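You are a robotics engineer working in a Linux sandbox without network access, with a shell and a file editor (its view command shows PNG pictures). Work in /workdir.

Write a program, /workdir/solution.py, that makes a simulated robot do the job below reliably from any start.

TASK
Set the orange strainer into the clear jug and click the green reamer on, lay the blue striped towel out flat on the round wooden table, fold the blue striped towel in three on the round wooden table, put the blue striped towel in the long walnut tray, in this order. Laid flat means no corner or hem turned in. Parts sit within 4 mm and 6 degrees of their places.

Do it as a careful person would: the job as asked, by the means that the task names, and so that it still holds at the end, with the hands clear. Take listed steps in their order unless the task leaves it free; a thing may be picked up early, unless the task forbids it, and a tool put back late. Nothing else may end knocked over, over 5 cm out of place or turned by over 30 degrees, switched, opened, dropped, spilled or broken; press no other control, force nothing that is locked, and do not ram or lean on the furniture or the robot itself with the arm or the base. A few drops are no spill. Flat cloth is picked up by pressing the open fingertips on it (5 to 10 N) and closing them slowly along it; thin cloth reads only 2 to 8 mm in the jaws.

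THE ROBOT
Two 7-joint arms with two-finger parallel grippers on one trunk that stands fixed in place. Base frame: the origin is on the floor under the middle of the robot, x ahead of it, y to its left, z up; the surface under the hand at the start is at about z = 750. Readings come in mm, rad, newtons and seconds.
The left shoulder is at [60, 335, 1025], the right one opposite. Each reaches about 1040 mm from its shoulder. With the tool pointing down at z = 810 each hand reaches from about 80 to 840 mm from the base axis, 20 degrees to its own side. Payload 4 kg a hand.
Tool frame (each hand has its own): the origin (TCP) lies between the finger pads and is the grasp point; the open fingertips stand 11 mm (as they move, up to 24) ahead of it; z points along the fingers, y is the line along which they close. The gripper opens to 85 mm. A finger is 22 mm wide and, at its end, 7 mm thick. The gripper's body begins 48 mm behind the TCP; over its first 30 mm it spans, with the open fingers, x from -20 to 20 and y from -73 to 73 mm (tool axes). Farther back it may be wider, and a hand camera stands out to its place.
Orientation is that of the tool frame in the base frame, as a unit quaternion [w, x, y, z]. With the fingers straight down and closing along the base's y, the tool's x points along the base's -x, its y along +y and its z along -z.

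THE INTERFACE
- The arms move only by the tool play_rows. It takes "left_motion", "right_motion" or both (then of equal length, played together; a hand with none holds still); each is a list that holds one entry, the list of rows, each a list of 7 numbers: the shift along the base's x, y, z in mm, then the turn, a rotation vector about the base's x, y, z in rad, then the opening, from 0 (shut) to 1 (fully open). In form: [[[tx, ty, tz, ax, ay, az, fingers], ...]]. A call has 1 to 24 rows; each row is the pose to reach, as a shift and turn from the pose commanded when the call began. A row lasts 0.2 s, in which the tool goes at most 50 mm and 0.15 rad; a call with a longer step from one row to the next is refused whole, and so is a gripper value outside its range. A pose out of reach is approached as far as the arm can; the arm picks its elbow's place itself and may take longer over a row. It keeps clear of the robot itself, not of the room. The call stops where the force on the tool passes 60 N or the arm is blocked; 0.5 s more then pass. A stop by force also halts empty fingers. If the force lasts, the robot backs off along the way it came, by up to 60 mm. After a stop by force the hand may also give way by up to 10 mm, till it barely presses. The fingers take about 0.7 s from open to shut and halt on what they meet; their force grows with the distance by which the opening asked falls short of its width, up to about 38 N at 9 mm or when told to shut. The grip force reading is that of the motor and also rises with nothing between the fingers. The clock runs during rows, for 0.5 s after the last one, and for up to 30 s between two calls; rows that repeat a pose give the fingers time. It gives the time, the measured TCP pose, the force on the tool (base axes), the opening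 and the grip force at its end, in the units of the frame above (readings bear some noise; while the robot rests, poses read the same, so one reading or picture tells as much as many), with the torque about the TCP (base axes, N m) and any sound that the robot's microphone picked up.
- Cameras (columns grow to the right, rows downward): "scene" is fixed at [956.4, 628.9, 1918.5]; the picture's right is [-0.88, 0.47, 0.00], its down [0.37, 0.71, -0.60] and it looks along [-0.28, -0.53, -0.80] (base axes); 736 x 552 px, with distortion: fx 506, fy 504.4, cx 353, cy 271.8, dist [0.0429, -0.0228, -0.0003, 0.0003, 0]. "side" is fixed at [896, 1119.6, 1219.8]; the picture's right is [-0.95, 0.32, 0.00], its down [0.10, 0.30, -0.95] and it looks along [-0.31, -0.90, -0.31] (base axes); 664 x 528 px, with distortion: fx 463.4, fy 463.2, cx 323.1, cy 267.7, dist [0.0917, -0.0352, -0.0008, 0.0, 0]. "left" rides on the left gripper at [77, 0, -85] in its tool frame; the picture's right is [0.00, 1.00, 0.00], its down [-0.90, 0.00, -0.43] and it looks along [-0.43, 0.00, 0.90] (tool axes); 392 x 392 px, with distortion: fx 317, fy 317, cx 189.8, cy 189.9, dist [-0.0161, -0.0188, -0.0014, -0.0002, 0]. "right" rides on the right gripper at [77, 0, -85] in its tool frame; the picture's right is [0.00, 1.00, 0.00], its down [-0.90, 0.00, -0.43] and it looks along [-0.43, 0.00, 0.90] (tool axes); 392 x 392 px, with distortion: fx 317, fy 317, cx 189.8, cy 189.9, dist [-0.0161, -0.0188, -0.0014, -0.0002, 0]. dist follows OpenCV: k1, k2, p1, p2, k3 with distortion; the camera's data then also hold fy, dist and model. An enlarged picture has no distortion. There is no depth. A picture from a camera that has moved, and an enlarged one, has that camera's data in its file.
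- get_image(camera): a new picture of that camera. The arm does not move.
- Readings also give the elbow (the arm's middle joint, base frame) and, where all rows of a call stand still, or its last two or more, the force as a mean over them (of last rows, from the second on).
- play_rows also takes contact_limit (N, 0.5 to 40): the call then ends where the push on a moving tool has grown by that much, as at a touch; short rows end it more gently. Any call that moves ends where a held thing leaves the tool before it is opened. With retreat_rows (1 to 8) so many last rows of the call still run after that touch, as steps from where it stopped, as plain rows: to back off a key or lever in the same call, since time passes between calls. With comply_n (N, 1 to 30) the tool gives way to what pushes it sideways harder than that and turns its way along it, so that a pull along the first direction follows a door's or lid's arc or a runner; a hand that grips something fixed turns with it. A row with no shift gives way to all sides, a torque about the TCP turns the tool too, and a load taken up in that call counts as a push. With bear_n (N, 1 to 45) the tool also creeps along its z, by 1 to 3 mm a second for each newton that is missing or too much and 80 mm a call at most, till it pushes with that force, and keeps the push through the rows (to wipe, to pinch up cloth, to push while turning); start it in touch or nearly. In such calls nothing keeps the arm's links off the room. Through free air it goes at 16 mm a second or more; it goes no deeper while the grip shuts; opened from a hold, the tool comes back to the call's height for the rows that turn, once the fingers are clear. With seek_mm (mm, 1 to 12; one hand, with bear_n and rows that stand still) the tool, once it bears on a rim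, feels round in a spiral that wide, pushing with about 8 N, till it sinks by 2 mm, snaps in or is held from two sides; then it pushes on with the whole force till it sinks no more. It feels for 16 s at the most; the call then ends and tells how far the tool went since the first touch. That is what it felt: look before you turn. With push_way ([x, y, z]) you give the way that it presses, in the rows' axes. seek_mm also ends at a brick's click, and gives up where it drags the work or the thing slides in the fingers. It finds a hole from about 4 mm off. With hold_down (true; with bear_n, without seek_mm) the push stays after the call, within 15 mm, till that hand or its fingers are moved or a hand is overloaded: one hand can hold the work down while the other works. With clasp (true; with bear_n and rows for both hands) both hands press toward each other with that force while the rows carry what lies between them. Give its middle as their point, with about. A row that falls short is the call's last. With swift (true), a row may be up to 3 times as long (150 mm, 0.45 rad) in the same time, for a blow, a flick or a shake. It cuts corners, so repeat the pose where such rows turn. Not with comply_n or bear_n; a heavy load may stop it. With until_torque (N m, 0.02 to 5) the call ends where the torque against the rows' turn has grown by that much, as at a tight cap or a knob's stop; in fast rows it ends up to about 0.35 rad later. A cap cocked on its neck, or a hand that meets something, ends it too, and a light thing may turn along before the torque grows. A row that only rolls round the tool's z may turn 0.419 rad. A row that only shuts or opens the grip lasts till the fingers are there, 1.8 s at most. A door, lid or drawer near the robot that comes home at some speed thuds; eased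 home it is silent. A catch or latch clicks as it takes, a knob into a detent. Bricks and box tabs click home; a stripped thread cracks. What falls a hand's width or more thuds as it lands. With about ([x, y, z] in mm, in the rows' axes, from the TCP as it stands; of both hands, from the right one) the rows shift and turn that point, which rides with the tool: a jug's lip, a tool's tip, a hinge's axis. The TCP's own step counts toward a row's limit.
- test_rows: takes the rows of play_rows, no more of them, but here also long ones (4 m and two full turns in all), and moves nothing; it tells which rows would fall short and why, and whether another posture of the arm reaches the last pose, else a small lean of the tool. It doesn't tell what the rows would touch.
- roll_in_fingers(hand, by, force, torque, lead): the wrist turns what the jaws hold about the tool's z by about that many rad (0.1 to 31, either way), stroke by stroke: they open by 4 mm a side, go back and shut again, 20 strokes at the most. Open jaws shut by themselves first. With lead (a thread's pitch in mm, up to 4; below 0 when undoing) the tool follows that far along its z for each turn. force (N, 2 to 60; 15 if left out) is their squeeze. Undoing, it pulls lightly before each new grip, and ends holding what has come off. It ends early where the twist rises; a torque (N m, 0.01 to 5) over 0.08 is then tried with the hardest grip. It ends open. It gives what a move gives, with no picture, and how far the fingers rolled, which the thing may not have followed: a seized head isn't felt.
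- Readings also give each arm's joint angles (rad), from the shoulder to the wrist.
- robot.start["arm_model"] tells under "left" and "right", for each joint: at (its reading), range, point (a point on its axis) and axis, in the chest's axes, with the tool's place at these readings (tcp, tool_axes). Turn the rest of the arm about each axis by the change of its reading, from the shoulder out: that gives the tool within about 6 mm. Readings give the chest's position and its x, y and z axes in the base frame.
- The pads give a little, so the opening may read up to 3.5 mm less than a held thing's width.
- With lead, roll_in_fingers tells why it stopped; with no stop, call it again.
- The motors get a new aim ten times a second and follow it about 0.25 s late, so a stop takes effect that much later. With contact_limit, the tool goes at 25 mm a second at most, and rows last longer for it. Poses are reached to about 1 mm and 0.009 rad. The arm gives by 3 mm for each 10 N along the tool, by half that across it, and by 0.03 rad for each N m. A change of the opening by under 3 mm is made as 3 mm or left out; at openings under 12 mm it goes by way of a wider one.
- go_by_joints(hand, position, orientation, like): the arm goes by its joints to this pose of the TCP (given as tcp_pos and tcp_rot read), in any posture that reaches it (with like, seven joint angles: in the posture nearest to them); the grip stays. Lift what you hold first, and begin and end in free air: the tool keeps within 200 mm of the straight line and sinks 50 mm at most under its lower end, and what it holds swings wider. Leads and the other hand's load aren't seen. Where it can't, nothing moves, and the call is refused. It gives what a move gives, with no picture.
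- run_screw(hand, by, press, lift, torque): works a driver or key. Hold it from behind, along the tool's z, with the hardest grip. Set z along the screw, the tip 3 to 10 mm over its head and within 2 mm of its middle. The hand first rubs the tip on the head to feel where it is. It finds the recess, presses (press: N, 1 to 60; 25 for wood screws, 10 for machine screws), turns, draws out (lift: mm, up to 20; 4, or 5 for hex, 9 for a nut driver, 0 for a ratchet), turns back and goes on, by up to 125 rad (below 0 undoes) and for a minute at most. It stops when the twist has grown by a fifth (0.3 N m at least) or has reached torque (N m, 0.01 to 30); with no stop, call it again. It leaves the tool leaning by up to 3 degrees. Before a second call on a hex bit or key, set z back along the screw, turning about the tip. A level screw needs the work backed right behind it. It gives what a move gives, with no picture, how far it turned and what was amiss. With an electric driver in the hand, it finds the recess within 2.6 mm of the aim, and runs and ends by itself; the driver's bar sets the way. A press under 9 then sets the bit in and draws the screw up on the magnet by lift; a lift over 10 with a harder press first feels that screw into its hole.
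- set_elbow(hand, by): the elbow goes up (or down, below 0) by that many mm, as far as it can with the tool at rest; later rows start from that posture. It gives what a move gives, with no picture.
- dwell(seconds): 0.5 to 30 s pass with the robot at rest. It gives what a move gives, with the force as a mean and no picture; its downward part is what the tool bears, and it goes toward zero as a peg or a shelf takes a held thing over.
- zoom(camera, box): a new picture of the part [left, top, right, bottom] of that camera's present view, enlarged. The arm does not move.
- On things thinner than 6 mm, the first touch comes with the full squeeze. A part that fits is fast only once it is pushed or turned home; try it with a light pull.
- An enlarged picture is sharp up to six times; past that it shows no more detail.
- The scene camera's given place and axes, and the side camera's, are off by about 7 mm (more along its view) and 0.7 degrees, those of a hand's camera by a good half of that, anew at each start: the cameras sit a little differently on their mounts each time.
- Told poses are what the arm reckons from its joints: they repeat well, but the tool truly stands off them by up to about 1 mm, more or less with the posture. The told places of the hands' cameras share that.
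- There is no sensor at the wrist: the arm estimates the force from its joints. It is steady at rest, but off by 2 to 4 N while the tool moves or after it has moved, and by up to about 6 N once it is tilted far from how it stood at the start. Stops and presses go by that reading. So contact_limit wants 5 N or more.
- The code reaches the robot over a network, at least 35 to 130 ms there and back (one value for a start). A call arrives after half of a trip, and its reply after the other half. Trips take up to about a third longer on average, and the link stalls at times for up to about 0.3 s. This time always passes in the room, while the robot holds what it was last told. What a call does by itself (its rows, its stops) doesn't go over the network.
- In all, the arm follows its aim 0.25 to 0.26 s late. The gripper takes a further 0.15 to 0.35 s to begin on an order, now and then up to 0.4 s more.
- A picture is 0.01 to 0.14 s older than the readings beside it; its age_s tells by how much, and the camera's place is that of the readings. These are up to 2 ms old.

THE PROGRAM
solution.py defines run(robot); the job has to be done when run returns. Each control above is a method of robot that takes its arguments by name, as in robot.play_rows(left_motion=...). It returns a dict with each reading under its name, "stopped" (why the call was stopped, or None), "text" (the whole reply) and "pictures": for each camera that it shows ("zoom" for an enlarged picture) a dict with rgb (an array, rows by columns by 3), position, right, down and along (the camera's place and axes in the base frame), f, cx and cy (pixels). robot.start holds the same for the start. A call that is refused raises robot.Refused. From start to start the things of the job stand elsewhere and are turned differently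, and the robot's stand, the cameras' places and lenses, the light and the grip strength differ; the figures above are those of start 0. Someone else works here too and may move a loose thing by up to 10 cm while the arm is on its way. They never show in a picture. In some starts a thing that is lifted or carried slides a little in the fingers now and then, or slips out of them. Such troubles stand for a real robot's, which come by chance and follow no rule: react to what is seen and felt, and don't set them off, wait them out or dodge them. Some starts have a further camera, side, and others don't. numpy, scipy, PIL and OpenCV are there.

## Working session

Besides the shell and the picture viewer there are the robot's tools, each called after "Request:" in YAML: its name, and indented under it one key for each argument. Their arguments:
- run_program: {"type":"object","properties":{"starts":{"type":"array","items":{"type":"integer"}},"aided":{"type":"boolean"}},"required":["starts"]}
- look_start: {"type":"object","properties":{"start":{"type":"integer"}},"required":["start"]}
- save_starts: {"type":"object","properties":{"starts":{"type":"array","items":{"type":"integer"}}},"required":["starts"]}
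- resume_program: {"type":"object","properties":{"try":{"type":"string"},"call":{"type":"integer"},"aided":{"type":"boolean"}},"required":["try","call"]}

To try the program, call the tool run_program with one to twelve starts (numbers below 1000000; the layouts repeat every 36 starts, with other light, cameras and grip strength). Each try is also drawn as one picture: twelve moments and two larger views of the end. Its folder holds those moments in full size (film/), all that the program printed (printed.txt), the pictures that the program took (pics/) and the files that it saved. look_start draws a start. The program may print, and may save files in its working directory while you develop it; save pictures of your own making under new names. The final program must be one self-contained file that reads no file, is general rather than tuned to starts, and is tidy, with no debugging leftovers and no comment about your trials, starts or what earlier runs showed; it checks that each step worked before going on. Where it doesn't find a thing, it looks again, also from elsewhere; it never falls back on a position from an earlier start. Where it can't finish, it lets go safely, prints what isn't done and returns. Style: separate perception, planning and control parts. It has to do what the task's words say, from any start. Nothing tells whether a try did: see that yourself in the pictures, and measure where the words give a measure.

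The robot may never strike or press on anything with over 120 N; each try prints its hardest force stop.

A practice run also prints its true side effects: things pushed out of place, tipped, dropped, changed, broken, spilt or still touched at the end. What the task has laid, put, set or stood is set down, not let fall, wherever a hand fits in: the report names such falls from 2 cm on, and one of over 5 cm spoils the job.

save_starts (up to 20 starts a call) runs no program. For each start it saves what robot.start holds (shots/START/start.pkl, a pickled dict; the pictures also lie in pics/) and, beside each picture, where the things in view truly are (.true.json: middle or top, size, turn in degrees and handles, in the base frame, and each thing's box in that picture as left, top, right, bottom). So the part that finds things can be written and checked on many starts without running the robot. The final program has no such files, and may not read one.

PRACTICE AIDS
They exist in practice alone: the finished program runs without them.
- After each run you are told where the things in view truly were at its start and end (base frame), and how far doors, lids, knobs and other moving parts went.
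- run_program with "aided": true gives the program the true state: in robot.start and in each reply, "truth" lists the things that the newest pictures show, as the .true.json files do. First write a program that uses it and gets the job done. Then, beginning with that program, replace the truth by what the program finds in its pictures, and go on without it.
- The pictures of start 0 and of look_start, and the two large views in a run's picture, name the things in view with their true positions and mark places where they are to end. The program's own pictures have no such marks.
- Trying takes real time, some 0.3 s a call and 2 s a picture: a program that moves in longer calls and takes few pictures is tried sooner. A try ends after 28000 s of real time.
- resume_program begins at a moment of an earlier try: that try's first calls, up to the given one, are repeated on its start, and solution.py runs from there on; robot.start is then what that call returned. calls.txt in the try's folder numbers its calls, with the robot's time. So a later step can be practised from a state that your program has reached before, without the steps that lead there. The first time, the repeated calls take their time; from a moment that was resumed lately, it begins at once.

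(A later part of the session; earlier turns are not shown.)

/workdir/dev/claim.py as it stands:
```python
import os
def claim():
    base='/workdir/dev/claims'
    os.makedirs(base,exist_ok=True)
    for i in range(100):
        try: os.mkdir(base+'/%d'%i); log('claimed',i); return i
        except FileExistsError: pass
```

```bash
cd /workdir && ls && wc -l src/*.py && ls runs | tail -12 && cat tools/build.sh && cat dev/t2.py
```

```text
__pycache__
dev
pics
runs
shots
solution.py
src
src_bak_1815
src_bak_1915
start0
tools
view
  113 src/00_head.py
  113 src/20_camera.py
  190 src/21_things.py
  187 src/22_towel.py
  293 src/30_planning.py
  154 src/40_control.py
  101 src/50_base.py
  250 src/52_press.py
  377 src/54_towel.py
 1778 total
050_start29
050_start3
050_start6
050_start7
051_start0
051_start1
051_start12
051_start24
051_start29
051_start3
051_start4
051_start7
#!/bin/bash
cd /workdir
if [ -z "$1" ]; then cat src/*.py | sed -e :a -e '/^\n*$/{$d;N;ba' -e '}' > solution.py; else cat src/*.py dev/hooks.py dev/claim.py dev/$1.py > solution.py; fi
python3 -m py_compile solution.py && wc -l solution.py; date +%T
def run(robot):
    global LOOSEN
    robot=Spy(robot); v=claim()
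    LOOSEN=[(530,-40,60),(530,20,60),(540,-20,130),(540,50,130)][v%4]
    log('Variant',LOOSEN)
    w=truth_place(robot,False); tw=TowelWork(w)
    try:
        tw.flatten_once(tw.observe()); s=tw.observe()
        tw.take_any_corner(s); tw.find_opposite_corner()
    except StepFailed as e:
        log('FAILED',e); return
```

```bash
cd /workdir && cat src/54_towel.py
```

```text
PINCH_OPENING, PINCH_FORCE, PINCH_INSET = 46.0, 7.0, 20.0
HEM_BITE, HEM_BITE_INSET = 36.0, 14.0
LOOSEN = (530, -40, 60)
GATHERED_OPENING, RELEASE_OPENING = 13.0, 62.0
DIAGONAL = float(np.hypot(TOWEL_LENGTH, TOWEL_WIDTH))
DIAGONAL_ANGLE = float(np.degrees(np.arctan2(TOWEL_LENGTH, TOWEL_WIDTH)))  # from a short hem
HEM_SPAN = TOWEL_WIDTH - 2 * PINCH_INSET
THIRD = TOWEL_LENGTH / 3
HANGING_LENGTH = TOWEL_LENGTH - PINCH_INSET - PINCH_OPENING / 2  # of the cloth below fingers that hold a short hem
HEM_RELEASE_HEIGHT, HEM_LEAN, PULL = 9.0, 50.0, 48.0
TOWEL_STEPS = ["lay the towel out flat", "fold the towel in three", "put the towel in the tray"]
STRIP_OPENING, STRIP_INSET, STRIP_STAGES = 70.0, 32.0, (46.0, 22.0)


class TowelWork:
    """Flattens, folds and stows the towel."""

    def __init__(self, place):
        self.place, self.arms, self.planner = place, place.arms, place.planner
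        self.lane = choose_lane(place.table_centre, self.planner.obstacles.values())
        self.expected, self.let_go_at = self.lane.at(200), None
        self.to_diagonal = {}  # for each hand, the angle from its heading to the diagonal from the corner it holds
        self.done, self.vain_lays, self.pull_way = 0, 0, 0

    # ---------------------------------------------------------------- looking

    def shape_in(self, views, target):
        return TowelShape(views, target, self.planner.surface(target) + 2, self.planner.obstacles["press tray"])

    def observe(self):
        """The towel's shape from two slants, so that no glare hides a hem."""
        target, back = self.expected, at_height(self.lane.axis, 0)
        for distance in (560, 640, 640):
            views = [self.place.look("right", target - back * shift, distance, self.lane.angle, slant)
                     for shift, slant in ((0, 0), (60, 16))]
            shape = self.shape_in(views, target)
            if not shape.cut.any():
                break
            target = at_height((shape.centre + shape.outline[shape.cut].mean(axis=0)) / 2, TABLE_Z)
        return shape

    def observe_near(self, hand, target):
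        """The part of the towel round a target, seen by one hand while the other holds on."""
        views = [self.place.look(hand, target, 300, self.planner.bearing(hand, target), slant) for slant in (-6, 14)]
        return self.shape_in(views, target)

    # ---------------------------------------------------------------- gripping and letting go

    def pinch(self, grips, stages=(GATHERED_OPENING,)):
        """Presses the open fingertips on the cloth, shuts them by stages and lifts the cloth a little."""
        self.place.travel({hand: altered(grip, (0, 0, 28)) for hand, grip in grips.items()})
        self.arms.press_down(grips, PINCH_FORCE)
        for opening in stages:
            self.arms.set_opening(grips, opening)
            excess = {hand: self.arms.force(hand)[2] - PINCH_FORCE * (opening != stages[-1]) for hand in grips}
            self.arms.move({hand: altered(self.arms.pose[hand], (0, 0, 0.5 * GIVE * excess[hand])) for hand in grips})
        self.arms.set_opening(grips, 0.0)
        self.arms.shift(grips, (0, 0, 25), SLOW)
        if not all(self.arms.holds(hand) for hand in grips):
            raise StepFailed("a pinch missed the cloth")

    def let_go(self, hands, height=6.0):
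        """Lowers what the hands hold to just over the table, opens them and draws them back off it."""
        z = max(self.planner.surface(self.arms.pose[hand]) for hand in hands) + height
        low = {hand: fingertips_at(self.arms.pose[hand], z) for hand in hands}
        self.arms.move(low, SLOW)
        opened = {hand: altered(pose, opening=RELEASE_OPENING) for hand, pose in low.items()}
        raised = {hand: max(pose, fingertips_at(pose, z), key=lambda p: p[HEIGHT]) for hand, pose in opened.items()}
        self.arms.move(raised, rest=4)
        self.arms.move({hand: altered(pose, 25 * UP - 35 * tool_axes(pose)[:, 2]) for hand, pose in raised.items()}, 20)
        self.let_go_at = np.mean([pose[:2] for pose in low.values()], axis=0)

    def pinch_corner(self, hand, corner, best=None):
        """Pinches a corner across its short hem, of the two ways round rather that nearer to the heading `best`.

        With none given, it is the way that lets the wrist hold the diagonal toward the other hand.
        """
        across = near_axis(corner.heading(0), 15)
        best = corner.heading(90) + 90 * SIDE[hand] if best is None else best
        grip = self.place.choose(hand, self.planner.presses(
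            hand, corner.place + PINCH_INSET * np.sqrt(2) * corner.inward, PINCH_OPENING,
            lambda yaw: across(yaw) + 2.0 * (np.abs(wrap(yaw - best)) > 90)))
        self.pinch({hand: grip})
        self.to_diagonal[hand] = corner.heading(DIAGONAL_ANGLE) - grip[YAW]

    def hem_grips(self, hem):
        """Pinches at the two ends of a hem that close across it, the left hand's at the end more to the left."""
        along = unit(hem.right - hem.left)
        ends = [(hem.left, along, hem.inward_left), (hem.right, -along, hem.inward_right)]
        ends.sort(key=lambda end: -end[0] @ left_of(self.lane.axis))
        choices = {}
        for hand, (corner, along, inward) in zip(HANDS, ends):
            across = near_axis(angle_of(left_of(unit(inward + 0.25 * along))), 25)
            choices[hand] = self.planner.presses(
                hand, corner + PINCH_INSET * (along + inward), PINCH_OPENING,
                lambda yaw: across(yaw) + (hand == "left") * (direction(yaw) @ along < 0))
        return self.planner.best_pair(choices)

    def held_line(self):
        return (self.arms.pose["left"] - self.arms.pose["right"])[:2]

    def carry_between(self, stations, span, across, step=CARRY, to_line=None, lean=None):
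        """Carries the cloth between both hands through stations, with the line between them turned to `across`.

        The fingers' faces come to lie along that line, or at the angles `to_line`, and may end with a given lean.
        """
        start, line = (self.arms.pose["left"] + self.arms.pose["right"])[PLACE] / 2, self.held_line()
        turn = wrap(across - angle_of(line))
        middles = [start + (stations[0] - start) * share for share in (0.25, 0.5, 0.75)] + list(stations)
        shares = [0.25, 0.5, 0.75] + [1.0] * len(stations)
        halves = [direction(angle_of(line) + share * turn) * (norm(line) + share * (span - norm(line))) / 2
                  for share in shares]
        waypoints = {}
        for hand in HANDS:
            pose, inward = self.arms.pose[hand], across + 180 * (hand == "left")
            miss = inward - pose[YAW] - turn
            yaw = pose[YAW] + turn + (wrap(miss - to_line[hand]) if to_line else wrap(miss, 180))
            yaw = self.within_roll(hand, yaw, stations[-1][:2] + SIDE[hand] * halves[-1])
            waypoints[hand] = [altered(pose, SIDE[hand] * half, place=middle, yaw=pose[YAW] + share * (yaw - pose[YAW]))
                               for middle, half, share in zip(middles, halves, shares)]
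        if lean is not None:
            ends = self.planner.best_pair({hand: self.planner.leaning(waypoints[hand][-1], lean) for hand in HANDS})
            waypoints = {hand: waypoints[hand][:-1] + [ends[hand]] for hand in HANDS}
        self.place.carry(waypoints, step, keep_end=lean is not None)

    def within_roll(self, hand, yaw, place):
        bearing = self.planner.bearing(hand, place)
        return float(np.clip(yaw, bearing - 115, bearing + 115))

    # ---------------------------------------------------------------- laying flat

    def loosen(self, hem):
        """Pulls a heap long by the middle of a hem. What look like its corners may be folds; this turns real ones out."""
        self.pinch({"right": self.place.choose("right", self.planner.presses(
            "right", hem.middle + HEM_BITE_INSET * hem.inward, HEM_BITE, near_axis(angle_of(hem.inward), 15)))})
        pose = self.arms.pose["right"]
        end = self.lane.at(LOOSEN[0] if hem.inward @ self.lane.axis < 0 else 30, LOOSEN[1], 25)
        self.place.carry({"right": [altered(pose, place=0.6 * pose[PLACE] + 0.4 * end + LOOSEN[2] * UP),
                                    altered(pose, place=end)]}, 20)
        self.let_go(["right"])
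        self.expected = self.lane.at(260)

    def take_any_corner(self, shape):
        """Pinches the best of the corners that the right hand reaches; one that was just held comes last."""
        def merit(corner):
            just_held = self.let_go_at is not None and norm(corner.place - self.let_go_at) < 120
            return norm(corner.place - shape.centre) + 60 * corner.hemmed - 300 * just_held

        for corner in sorted(shape.corners, key=merit, reverse=True):
            with suppress(NoWay):
                return self.pinch_corner("right", corner)
        raise StepFailed("no corner of the towel is in reach")

    def draw_out(self):
        """Hangs the towel from the right hand and drags it along the lane's diagonal; returns the way it trails."""
        top, *way = [self.lane.at(*station) for station in (
            (45, 140, DIAGONAL + 25), (120, 100, DIAGONAL - 50), (535, -125, 20))]
        pose, trail = self.arms.pose["right"], unit((top - way[-1])[:2])
        hanging = altered(pose, place=top, yaw=self.within_roll(
            "right", wrap(angle_of(trail) - self.to_diagonal["right"]), way[-1]))
        self.place.carry({"right": [altered(pose, place=(pose[PLACE] + top) / 2), hanging]})
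        self.shake("right")
        self.place.carry({"right": [altered(hanging, place=station) for station in way]})
        return trail

    def shake(self, hand):
        pose = self.arms.pose[hand]
        strokes = [altered(pose, (0, 0, rise)) for rise in (-60, -60, 10, 10, -60, -60, 10, 10, 0)]
        self.arms.move({hand: strokes}, step=100, swift=True, rest=3)

    def find_opposite_corner(self):
        """Draws the towel out, and anew if need be, till the corner opposite the held one trails open."""
        for attempt in range(3):
            trail, held = self.draw_out(), self.arms.pose["right"][:2]
            corner = self.observe_near("left", at_height(held + trail * 450, TABLE_Z)).farthest_from(held)
            if norm(corner.place - held) > 400 and (corner.hemmed or attempt == 2):
                return corner
            self.place.travel({"left": self.place.rest_pose("left")})
        raise StepFailed("the towel has not come open")

    def spread(self, most):
        """Draws the hands apart till the cloth between them is taut, and eases it again."""
        line = self.held_line()
        apart = unit(line) * max(most - norm(line), 1) / 2
        if self.arms.move({hand: altered(self.arms.pose[hand], SIDE[hand] * apart) for hand in HANDS},
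                          step=5, contact_limit=5):
            return norm(self.held_line()) - 14
        return norm(self.held_line()) - 4

    def lay_doubled(self):
        """Lays the towel down doubled along the held diagonal, so that its two other corners lie open."""
        across = self.lane.angle + 90
        self.carry_between([self.lane.at(335, -15, 310)], norm(self.held_line()) - 5, across, to_line=self.to_diagonal)
        span = self.spread(490)
        self.carry_between([self.lane.at(325, -15, 270), self.lane.at(50, -15, 25)], span, across,
                           to_line=self.to_diagonal)

    def find_other_end(self, hand, held):
        """The free corner of the short hem that runs outward from a held corner of the doubled towel."""
        expected = held + 270 * direction(self.lane.angle + SIDE[hand] * (90 - DIAGONAL_ANGLE))
        for corner in sorted(self.observe_near(hand, at_height(expected, TABLE_Z)).corners,
                             key=lambda corner: norm(corner.place - expected)):
            if 215 < norm(held - corner.place) < 320 and abs(wrap(corner.heading(0) - angle_of(held - corner.place))) < 25:
                return corner
        raise StepFailed("the other end of the short hem was not found")

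    def open_from_heap(self, shape):
        """Goes from one corner to the opposite one, then to both ends of a short hem, and lays the towel out."""
        self.take_any_corner(shape)
        corner = self.find_opposite_corner()
        self.pinch_corner("left", corner)
        self.lay_doubled()
        free = "right" if corner.hem_side > 0 else "left"  # the other hand's short hem has come to lie on top
        self.let_go([free])
        self.pinch_corner(free, self.find_other_end(free, self.arms.pose[OTHER[free]][:2]), self.lane.angle)
        self.lay_outward()

    def lay_hem(self, stations, way):
        span = np.clip(norm(self.held_line()), HEM_SPAN - 8, HEM_SPAN + 15)
        self.carry_between([self.lane.at(along, 0, height) for along, height in stations], span, self.lane.angle + 90,
                           lean=way * HEM_LEAN * self.lane.axis)
        self.let_go(HANDS, HEM_RELEASE_HEIGHT)
        self.pull_way = -way

    def lay_outward(self):
        """Hangs the towel from the held short hem over the lane's near end and lays it away from the robot."""
        hang, end = HANGING_LENGTH, HANGING_LENGTH + 42
        self.lay_hem([(20, hang + 45), (-20, hang + 25), (50, hang - 25), (260, 175), (end - 40, 50), (end, 38)], 1)

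    def lay_inward(self):
        """Hangs the towel from the held short hem over the lane's far end and lays it toward the robot."""
        hang = HANGING_LENGTH
        far = next(along for along in range(500, 0, -10) if all(self.planner.reaches(
            hand, self.lane.at(along, SIDE[hand] * HEM_SPAN / 2, hang + 25)) for hand in HANDS))
        end = np.clip(far - hang - 62, -10, 10)
        self.lay_hem([(far - 60, hang + 45), (far, hang + 25), (far - 70, hang - 25), (far - 280, 175),
                      (end + 40, 50), (end, 38)], -1)

    def pull_straight(self, outline, way):
        """Slides the towel under both hands by one short hem, which pulls out the ridges at the other."""
        axis, (length, width) = direction(outline.angle), outline.size
        spots = {hand: outline.centre + way * (length / 2 - 24) * axis + SIDE[hand] * (width / 2 - 25) * left_of(axis)
                 for hand in HANDS}
        ahead = max(way, 0) * PULL * axis  # the hands lean as the farther end of their stroke demands
        poses = self.planner.best_pair({hand: self.planner.presses(hand, spots[hand] + ahead, 20.0) for hand in HANDS})
        presses = {hand: altered(pose, -ahead) for hand, pose in poses.items()}
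        self.place.travel({hand: altered(pose, (0, 0, 40)) for hand, pose in presses.items()})
        self.arms.press_down(presses, 5)
        self.arms.shift(HANDS, way * PULL * axis, 8)
        self.arms.shift(HANDS, (0, 0, 40), 20)

    def choose_hem(self, shape):
        """The best whole short hem that both hands can pinch, with those pinches; the one last held comes last."""
        def merit(hem):
            just_held = self.let_go_at is not None and norm(hem.middle - self.let_go_at) < 120
            return min(hem.length, TOWEL_WIDTH - 10) + 40 * hem.square_ends - 30 * just_held + 0.02 * hem.middle[0]

        least_square_ends = 0 if shape.area > 0.8 * TOWEL_AREA else 2
        for hem in sorted(shape.hems(), key=merit, reverse=True):
            if hem.length > TOWEL_WIDTH - 35 and hem.square_ends >= least_square_ends:
                with suppress(StepFailed):
                    return hem, self.hem_grips(hem)
        return None, None

    def flatten_once(self, shape):
        """Does the next thing that opens the towel."""
        nearly_flat, way, self.pull_way = shape.area > 0.87 * TOWEL_AREA, self.pull_way, 0
        self.vain_lays *= not nearly_flat
        if nearly_flat and way:
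            return self.pull_straight(shape.rectangle(), way)
        hem, grips = self.choose_hem(shape) if self.vain_lays < 2 else (None, None)
        if hem:
            self.vain_lays += 1
            self.pinch(grips)
            return self.lay_outward() if hem.inward @ self.lane.axis < 0 else self.lay_inward()
        if max(shape.rectangle().size) < 300:
            for hem in sorted(shape.hems(), key=lambda hem: hem.length / norm(hem.right - hem.left)):
                with suppress(NoWay):
                    return self.loosen(hem)
        self.vain_lays = 1
        return self.open_from_heap(shape)

    # ---------------------------------------------------------------- folding and stowing

    def fold(self, outline):
        """Lifts the towel across its far third's crease and lays that crease on the near hem, in a zigzag."""
        axis, (length, width) = direction(outline.angle), outline.size
        crease = outline.centre + (length / 2 - THIRD) * axis
        self.pinch(self.planner.best_pair({
            hand: self.planner.presses(hand, crease + SIDE[hand] * (width / 2 - PINCH_INSET) * left_of(axis),
                                       PINCH_OPENING, near_axis(outline.angle + 90, 20)) for hand in HANDS}))
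        arc = [(60, 80), (150, 110), (230, 70), (2 * THIRD - 23, 28)]
        self.carry_between([at_height(crease - back * axis, TABLE_Z + rise) for back, rise in arc],
                           norm(self.held_line()), outline.angle + 90, step=20)
        self.let_go(HANDS, 12.0)
        self.expected = at_height(outline.centre - THIRD * axis, TABLE_Z)

    def stow(self, outline):
        """Hangs the folded towel from its left end and lays it along the tray, away from the robot."""
        end = left_of(direction(outline.angle))
        spot = outline.centre + (outline.size[1] / 2 - STRIP_INSET) * end
        self.pinch({"right": self.place.choose("right", self.planner.presses(
            "right", spot, STRIP_OPENING, lambda yaw: (wrap(yaw - outline.angle) / 8) ** 2))}, STRIP_STAGES)
        pose, hang = self.arms.pose["right"], TOWEL_WIDTH - STRIP_INSET - STRIP_OPENING / 2
        lifted = altered(pose, place=at_height(outline.centre + 30 * end, TABLE_Z + hang + 90))
        self.place.carry({"right": [altered(pose, (*(-30 * end), 110)), lifted]})
        tray = self.place.relocate_tray("walnut tray")
        last = hang - TOWEL_WIDTH / 2 + 12
        stations = [(-135, hang + 80), (-135, hang + 5), (-115, hang - 30), (-20, hang - 130), (last - 25, 50), (last, 30)]
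        self.expected = at_height(tray.centre, TABLE_Z)
        self.place.carry({"right": [altered(pose, yaw=tray.angle - 90, place=at_height(
            tray.centre + along * direction(tray.angle), TABLE_Z + tray.wall + height)) for along, height in stations]}, 24)
        self.let_go(["right"], 14.0)

    # ---------------------------------------------------------------- recovering

    def put_down_what_is_held(self):
        """Takes empty hands away and lays whatever is still held on the lane."""
        for hand in HANDS:
            if not self.arms.holds(hand):
                self.arms.set_opening([hand], max(RELEASE_OPENING, self.arms.pose[hand][OPENING]))
                self.place.withdraw(hand)
        holding = [hand for hand in HANDS if self.arms.holds(hand)]
        if not holding:
            return
        if max(self.arms.pose[hand][HEIGHT] for hand in holding) > TABLE_Z + 60:
            half = min(norm(self.held_line()), 240) / 2 if len(holding) == 2 else 0
            self.place.carry({hand: [altered(self.arms.pose[hand], place=self.lane.at(along, SIDE[hand] * half, height))
                                     for along, height in ((40, 520), (330, 30))] for hand in holding})
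        self.let_go(holding)

    # ---------------------------------------------------------------- the steps

    def lies_free(self, shape):
        """Whether the towel lies along the lane, wholly on the table and clear of all things."""
        return (norm(shape.outline - self.place.table_centre).max() < TABLE_RADIUS
                and abs(wrap(shape.rectangle().angle - self.lane.angle, 180)) < 20
                and all(block.gap_in_plan(shape.outline).min() > 0 for block in self.planner.obstacles.values()))

    def next_step(self):
        """Looks at the towel and does what is next; tells whether it was already stowed."""
        shape = self.observe()
        self.expected = self.lane.at(200)
        if self.done and is_folded(shape):
            if self.done == 2 and self.place.relocate_tray("walnut tray").gap_in_plan(shape.outline).max() < 0:
                self.done = 3
                return True
            if self.lies_free(shape):
                self.done = 2
                self.stow(shape.rectangle())
                return False
        if is_flat(shape) and self.lies_free(shape):
            self.done = 1
            self.fold(shape.rectangle())
        else:
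            self.done = 0
            self.flatten_once(shape)
        return False

    def finish(self):
        """Does the three steps; returns those that are not done."""
        repeat_till_done(self.next_step, self.put_down_what_is_held, 30)
        return TOWEL_STEPS[self.done:]


def run(robot):
    place = Workplace(robot)
    try:
        place.survey()
    except StepFailed as failure:
        print(f"Nothing is done: {failure}.")
        return
    undone = PressWork(place).finish() + TowelWork(place).finish()
    for hand in HANDS:
        with suppress(StepFailed):
            place.withdraw(hand)
    print("Not done: " + "; ".join(undone) + "." if undone else "All steps are done.")
```

```bash
cd /workdir && cat src/00_head.py src/22_towel.py src/50_base.py
```

```text
"""Assemble the citrus press, then flatten the striped towel, fold it in three and put it in the tray.

The file has four parts: perception (pictures to places and shapes), planning (places to hand
poses and paths), control (paths to robot calls) and the task steps, which join them.
Lengths are in mm and angles in degrees, in the robot's base frame.
"""
import re
from contextlib import contextmanager, suppress
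from dataclasses import dataclass, replace

import cv2
import numpy as np
from scipy.ndimage import gaussian_filter1d, map_coordinates
from scipy.optimize import least_squares
from scipy.signal import fftconvolve
from scipy.spatial.distance import cdist
from scipy.spatial.transform import Rotation

HANDS = ("left", "right")
OTHER = {"left": "right", "right": "left"}
SIDE = {"left": 1, "right": -1}
UP = np.array([0.0, 0.0, 1.0])

# Sizes of the things.
TABLE_Z, TABLE_RADIUS = 750.0, 505.0
TOWEL_LENGTH, TOWEL_WIDTH, CLOTH_THICKNESS = 450.0, 300.0, 2.5
TOWEL_AREA = TOWEL_LENGTH * TOWEL_WIDTH
TRAYS = {"press tray": dict(size=(180.0, 180.0), height=12.0, wall=4.0),
         "walnut tray": dict(size=(370.0, 220.0), height=25.0, wall=5.0)}

# Sizes of a hand, in its tool frame.
FULL_OPENING = 85.0
FINGERTIP = 24.0
WRIST = 309.6
CAMERA_PLACE = np.array([77.0, 0.0, -85.0])
CAMERA_AXIS = np.array([-0.43, 0.0, 0.903])


class StepFailed(Exception):
    """A step did not go as planned; it may be tried anew after a fresh look."""


class NoWay(StepFailed):
    """No pose serves for a step, which therefore was not begun."""


class Slipped(StepFailed):
    """What a hand held has left it."""


def vec(*values):
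    return np.array(values, float)


def norm(v):
    return np.linalg.norm(v, axis=-1)


def unit(v):
    return np.asarray(v, float) / max(norm(v), 1e-9)


def direction(angle):
    return np.stack([np.cos(np.radians(angle)), np.sin(np.radians(angle))], axis=-1)


def angle_of(v):
    return np.degrees(np.arctan2(v[..., 1], v[..., 0]))


def left_of(v):
    return np.stack([-v[..., 1], v[..., 0]], axis=-1)


def wrap(angle, period=360.0):
    return (angle + period / 2) % period - period / 2


def at_height(place, z):
    return vec(place[0], place[1], z)


@dataclass
class Block:
    """An upright prism with rounded corners. With a wall it is a tray, whose floor is as thick as that wall."""
    centre: np.ndarray
    size: tuple
    angle: float
    top: float
    rounding: float = 15.0
    wall: float = 0.0

    @staticmethod
    def cylinder(centre, radius, top):
        return Block(np.asarray(centre[:2], float), (2 * radius, 2 * radius), 0.0, top, radius)

    def local(self, points):
        axis, offset = direction(self.angle), points[..., :2] - self.centre
        return np.stack([offset @ axis, offset @ left_of(axis)], axis=-1)

    def gap_in_plan(self, points):
        """Distance of points from the footprint, below zero inside it."""
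        excess = np.abs(self.local(points)) - (np.array(self.size) / 2 - self.rounding)
        return norm(np.maximum(excess, 0)) + np.minimum(excess.max(axis=-1), 0) - self.rounding

    def gap(self, points):
        """Distance of points from the prism or, of a tray, from its wall."""
        aside, above = self.gap_in_plan(points), points[..., 2] - self.top
        if self.wall:
            aside = np.maximum(aside, -aside - self.wall)
        return np.hypot(np.maximum(aside, 0), np.maximum(above, 0)) + np.minimum(np.maximum(aside, above), 0)


# ---------------------------------------------------------------- the towel

def blueness(image):
    red, blue = blur(image[..., 0], 0.8), blur(image[..., 2], 0.8)
    return (blue - red) / (blue + red + 20)


def towel_mask(image, shown, on_wood, cell):
    """Cells with towel in one top view: its blue stripes, and what is pale on the wood right beside them."""
    tone = blueness(image)
    blue = (tone > 0.17) & (image[..., 2] > 60) & shown
    blue = cv2.morphologyEx(blue.astype(np.uint8), cv2.MORPH_OPEN, np.ones((3, 3), np.uint8)) > 0
    away = distance_to(blue) * cell
    between = distance_to(away > 12) * cell > 12
    stripes, around = between & (away > 3), shown & (away > 20) & (away < 60)
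    if stripes.sum() * cell ** 2 < 200 or not around.any():
        return np.zeros_like(blue)
    white, wood = np.median(tone[stripes]), np.percentile(tone[around], 35)
    bright = image.mean(axis=2) > 0.5 * np.median(image[stripes])
    pale = (tone > (white + wood) / 2) & bright & (away < 14) & on_wood
    return blue | between | pale


@dataclass
class Corner:
    """A convex corner of the towel's outline; its short hem is to the left of `inward` if `hem_side` is 1."""
    place: np.ndarray
    inward: np.ndarray
    hem_side: int
    hemmed: bool
    index: int

    def heading(self, from_hem):
        """The direction at an angle from the short hem, counted over the cloth."""
        return float(angle_of(self.inward)) + self.hem_side * (45 - from_hem)


@dataclass
class Hem:
    """A stretch of the outline that runs across the stripes; seen from inside, `left` is its left end."""
    left: np.ndarray
    right: np.ndarray
    inward_left: np.ndarray
    inward_right: np.ndarray
    length: float
    square_ends: int

    @property
    def middle(self):
        return (self.left + self.right) / 2

    @property
    def inward(self):
        return unit(self.inward_left + self.inward_right)


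class TowelShape:
    """The towel as it lies, from the outline that all given views agree on."""

    def __init__(self, views, centre, z, pale_tray):
        self.grid = Grid(np.asarray(centre, float), 450.0, 1.0, z)
        on_wood = pale_tray.gap_in_plan(self.grid.places()) > 5
        drawn = [self.grid.draw(view) for view in views]
        shown = np.any([seen for _, seen in drawn], axis=0)
        agreed = np.all([towel_mask(image, seen, on_wood, 1.0) | ~seen for image, seen in drawn], axis=0)
        mask = blur(agreed & shown, 1.5) > 0.5
        mask = largest_patch(distance_to(distance_to(mask) > 7) > 7)
        if mask.sum() < 4000:
            raise StepFailed("the towel is not in view")
        contour = max(cv2.findContours(mask.astype(np.uint8), cv2.RETR_EXTERNAL, cv2.CHAIN_APPROX_NONE)[0], key=len)
        self.mask = cv2.drawContours(np.zeros(mask.shape, np.uint8), [contour], 0, 1, -1) > 0
        self.area = float(self.mask.sum())
        self.centre = self.grid.place(np.argwhere(self.mask).mean(axis=0))
        self.outline = even_outline(self.grid.place(contour[:, 0, ::-1]))
        self.cut = self.grid.sample(distance_to(~shown), self.outline) < 4
        inner = distance_to(~self.mask) > 5
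        field = sum(gradient(blueness(image)) ** 2 * (seen & inner) for image, seen in drawn)
        self.stripes = blur(field.real, 9) + 1j * blur(field.imag, 9)
        self.corners = self._find_corners()

    def stripe_angle(self, places):
        return np.degrees(np.angle(self.grid.sample(self.stripes, np.atleast_2d(places)))) / 2 + 90

    def _stretch(self, index, first, last):
        return self.outline[(index + np.arange(min(first, last), max(first, last) + 1)) % len(self.outline)]

    def _find_corners(self):
        before = self.outline - np.roll(self.outline, 18, axis=0)
        turning = wrap(angle_of(np.roll(before, -18, axis=0)) - angle_of(before))
        peaks = (turning > 40) & np.all([turning >= np.roll(turning, k) for k in range(-14, 15)], axis=0)
        return [self._describe_corner(index) for index in np.flatnonzero(peaks) if not self.cut[index]]

    def _describe_corner(self, index):
        place = self.outline[index]
        sides = [fit_line(self._stretch(index, 8 * sign, 45 * sign), place) for sign in (1, -1)]
        (p, u, rough_u), (q, v, rough_v) = sides
        spread = float((angle_of(v) - angle_of(u)) % 360)
        if 50 < spread < 130:
            crossing = p + u * np.linalg.solve(np.column_stack([u, -v]), q - p)[0]
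            place = crossing if norm(crossing - place) < 8 else place
        inward = direction(angle_of(u) + spread / 2)
        stripes = wrap(self.stripe_angle(place + 30 * inward)[0] - angle_of(inward), 180)
        hemmed = abs(spread - 90) < 15 and abs(abs(stripes) - 45) < 15 and max(rough_u, rough_v) < 1.5
        return Corner(place, inward, 1 if stripes < 0 else -1, hemmed, int(index))

    def hems(self):
        """The stretches from corner to corner that run across the stripes all the way."""
        found = []
        for first, second in zip(self.corners, self.corners[1:] + self.corners[:1]):
            length = (second.index - first.index) % len(self.outline)
            if length < 120:
                continue
            points = self._stretch(first.index, 12, length - 12)
            tangents = (points[24:] - points[:-24]) / 24
            crossing = self.stripe_angle(points[12:-12] + 14 * left_of(tangents)) - angle_of(tangents)
            if np.mean(np.abs(wrap(crossing, 180)) > 65) > 0.85:
                found.append(Hem(first.place, second.place, unit(left_of(tangents[0])),
                                 unit(left_of(tangents[-1])), float(length), int(first.hemmed) + int(second.hemmed)))
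        return found

    def rectangle(self):
        """The smallest rectangle round the towel; its first side is the one along the stripes."""
        centre, size, angle = cv2.minAreaRect(self.outline.astype(np.float32))
        stripes = np.degrees(np.angle(self.stripes[self.mask].sum())) / 2 + 90
        if abs(wrap(angle - stripes, 180)) > 45:
            size, angle = size[::-1], angle + 90
        return Block(np.array(centre), size, wrap(angle, 180), self.grid.z, 0.0)

    def farthest_from(self, place):
        """The outline's farthest point from a place, as a corner."""
        index = int(np.argmax(norm(self.outline - place[:2])))
        if self.cut[index]:
            raise StepFailed("the end of the towel is not in view")
        return self._describe_corner(index)


def four_sides(shape):
    """Lengths of the four straight sides that fit the outline best, those along the stripes first, and how far
    the outline stays inside of them at the worst."""
    box = shape.rectangle()
    local, lines = box.local(shape.outline), []
    for quarter in range(4):
        normal = direction(90.0 * quarter)
        depth, width = box.size[quarter % 2] / 2, box.size[1 - quarter % 2] / 2
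        near = local[(local @ normal > depth - 45) & (np.abs(local @ left_of(normal)) < width - 30)]
        if len(near) < width:
            return np.zeros(4), np.inf
        line = np.polyfit(near @ left_of(normal), near @ normal, 1)
        for _ in range(3):
            kept = near[near @ normal > np.polyval(line, near @ left_of(normal)) - 2]
            line = np.polyfit(kept @ left_of(normal), kept @ normal, 1)
        lines.append((normal - line[0] * left_of(normal), line[1]))
    corners = np.array([np.linalg.solve([a, b], [p, q]) for (a, p), (b, q) in zip(lines, lines[1:] + lines[:1])])
    sides = np.roll(corners, -1, axis=0) - corners
    border = (corners + np.linspace(0, 1, 60)[:, None, None] * sides).reshape(-1, 2)
    return norm(sides)[[0, 2, 1, 3]], cdist(border, local).min(axis=1).max()


def is_flat(shape):
    sides, gap = four_sides(shape)
    return not shape.cut.any() and gap < 10 and min(sides[:2]) > TOWEL_LENGTH - 13 and min(sides[2:]) > TOWEL_WIDTH - 14


def is_folded(shape):
    length, width = shape.rectangle().size
    return (not shape.cut.any() and 135 < length < 182 and TOWEL_WIDTH - 25 < width < TOWEL_WIDTH + 25
            and shape.area > 0.78 * length * width)


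def even_outline(points):
    """A closed outline, smoothed, anticlockwise and with a point at every mm."""
    points = gaussian_filter1d(points, 1.5, axis=0, mode="wrap")
    if np.sum(left_of(points) * np.roll(points, -1, axis=0)) < 0:
        points = points[::-1]
    points = np.vstack([points, points[:1]])
    run = np.concatenate([[0], np.cumsum(norm(np.diff(points, axis=0)))])
    return np.stack([np.interp(np.arange(0, run[-1]), run, column) for column in points.T], axis=-1)


def fit_line(points, origin):
    """Middle, direction away from the origin, and roughness of a row of points."""
    middle = points.mean(axis=0)
    along = np.linalg.svd(points - middle, full_matrices=False)[2][0]
    along = along if along @ (middle - origin) > 0 else -along
    return middle, along, float(np.std((points - middle) @ left_of(along)))


# ======================================================================================
# The task
# ======================================================================================

TRAVEL_HEIGHT = 170.0


def report(failure):
    print(f"Trying anew: {failure}.")


def repeat_till_done(next_step, recover, most):
    """Calls `next_step` till it tells that all is done, and `recover` after each failure; tells whether it did."""
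    for _ in range(most):
        try:
            if next_step():
                return True
        except StepFailed as failure:
            report(failure)
            for _ in range(3):
                with suppress(StepFailed):
                    recover()
                    break
    return False


class Workplace:
    """The robot with what it knows of the table and the things on it."""

    def __init__(self, robot):
        self.arms = Arms(robot)
        self.planner = Planner(self.arms.shoulders)
        self.table_centre = None

    def carry(self, waypoints, step=CARRY, keep_end=False):
        """Takes the hands through waypoints, leaning them as reach and clearance demand."""
        for hand in waypoints:
            self.arms.raise_elbow(hand)
        self.arms.follow(self.planner.paths(self.arms.pose, waypoints, step, keep_end), step)

    def travel(self, goals, height=TRAVEL_HEIGHT, step=FAST):
        """Takes the hands up, over all things and down to their goals."""
        safe, waypoints = TABLE_Z + height, {}
        for hand, goal in goals.items():
            start = self.arms.pose[hand]
            waypoints[hand] = [altered(start, height=max(start[HEIGHT], safe)),
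                               altered(goal, height=max(goal[HEIGHT], safe)), goal]
        self.carry(waypoints, step, keep_end=True)

    def rest_pose(self, hand):
        shoulder = self.arms.shoulders[hand]
        return make_pose(shoulder + vec(330, 90 * SIDE[hand], -20), 0.0)

    def withdraw(self, hand):
        """Takes an empty hand to its rest, by the joints if its wrist has flipped over."""
        if self.arms.has_flipped(hand):
            with suppress(StepFailed):
                self.arms.shift([hand], (0, 0, max(TABLE_Z + 250 - self.arms.pose[hand][HEIGHT], 1.0)))
            self.arms.go_in_usual_posture(hand, self.rest_pose(hand))
        self.travel({hand: self.rest_pose(hand)})

    def choose(self, hand, choices):
        return self.planner.best(hand, choices, self.arms.pose[OTHER[hand]])[0]

    def look(self, hand, target, distance, heading, slant=0.0):
        """A view of a target; the other hand makes room unless it holds something."""
        other, goals = OTHER[hand], {}
        if not self.arms.holds(other) and norm(self.arms.pose[other] - self.rest_pose(other)) > 10:
            goals[other] = self.rest_pose(other)
        holding = self.arms.holds(hand)
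        choices = self.planner.looks(target, distance, heading, slant, 0.0 if holding else FULL_OPENING)
        goals[hand] = self.planner.best(hand, choices, goals.get(other, self.arms.pose[other]))[0]
        self.travel(goals, *((0.0, CARRY) if holding else ()))
        return self.arms.view(hand)

    def survey(self):
        """Finds the table and its two trays, from ever more places till all are found."""
        views = []
        for ahead, lefts in ((600, (60, -240, -540)), (800, (-560, -200, 160)), (420, (300, -50, -400))):
            for target in (vec(ahead, left, TABLE_Z) for left in lefts):
                views.append(self.look("right", target, 620, 0.7 * self.planner.bearing("right", target)))
            try:
                self.table_centre = find_table(views, vec(700, 0))
                for name, tray in TRAYS.items():
                    self.planner.obstacles[name] = find_tray(views, self.table_centre, 450, **tray)
                return
            except StepFailed as failure:
                report(failure)
        raise StepFailed("the table with its two trays was not found")

    def relocate_tray(self, name):
        """Looks where a tray is by now."""
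        for distance, slant in ((480, 0), (620, 12), (620, 24)):
            known = at_height(self.planner.obstacles[name].centre, TABLE_Z)
            view = self.look("right", known, distance, self.planner.bearing("right", known), slant)
            with suppress(StepFailed):
                self.planner.obstacles[name] = find_tray([view], known, 150, **TRAYS[name])
                return self.planner.obstacles[name]
        raise StepFailed(f"the {name} was not found")
```

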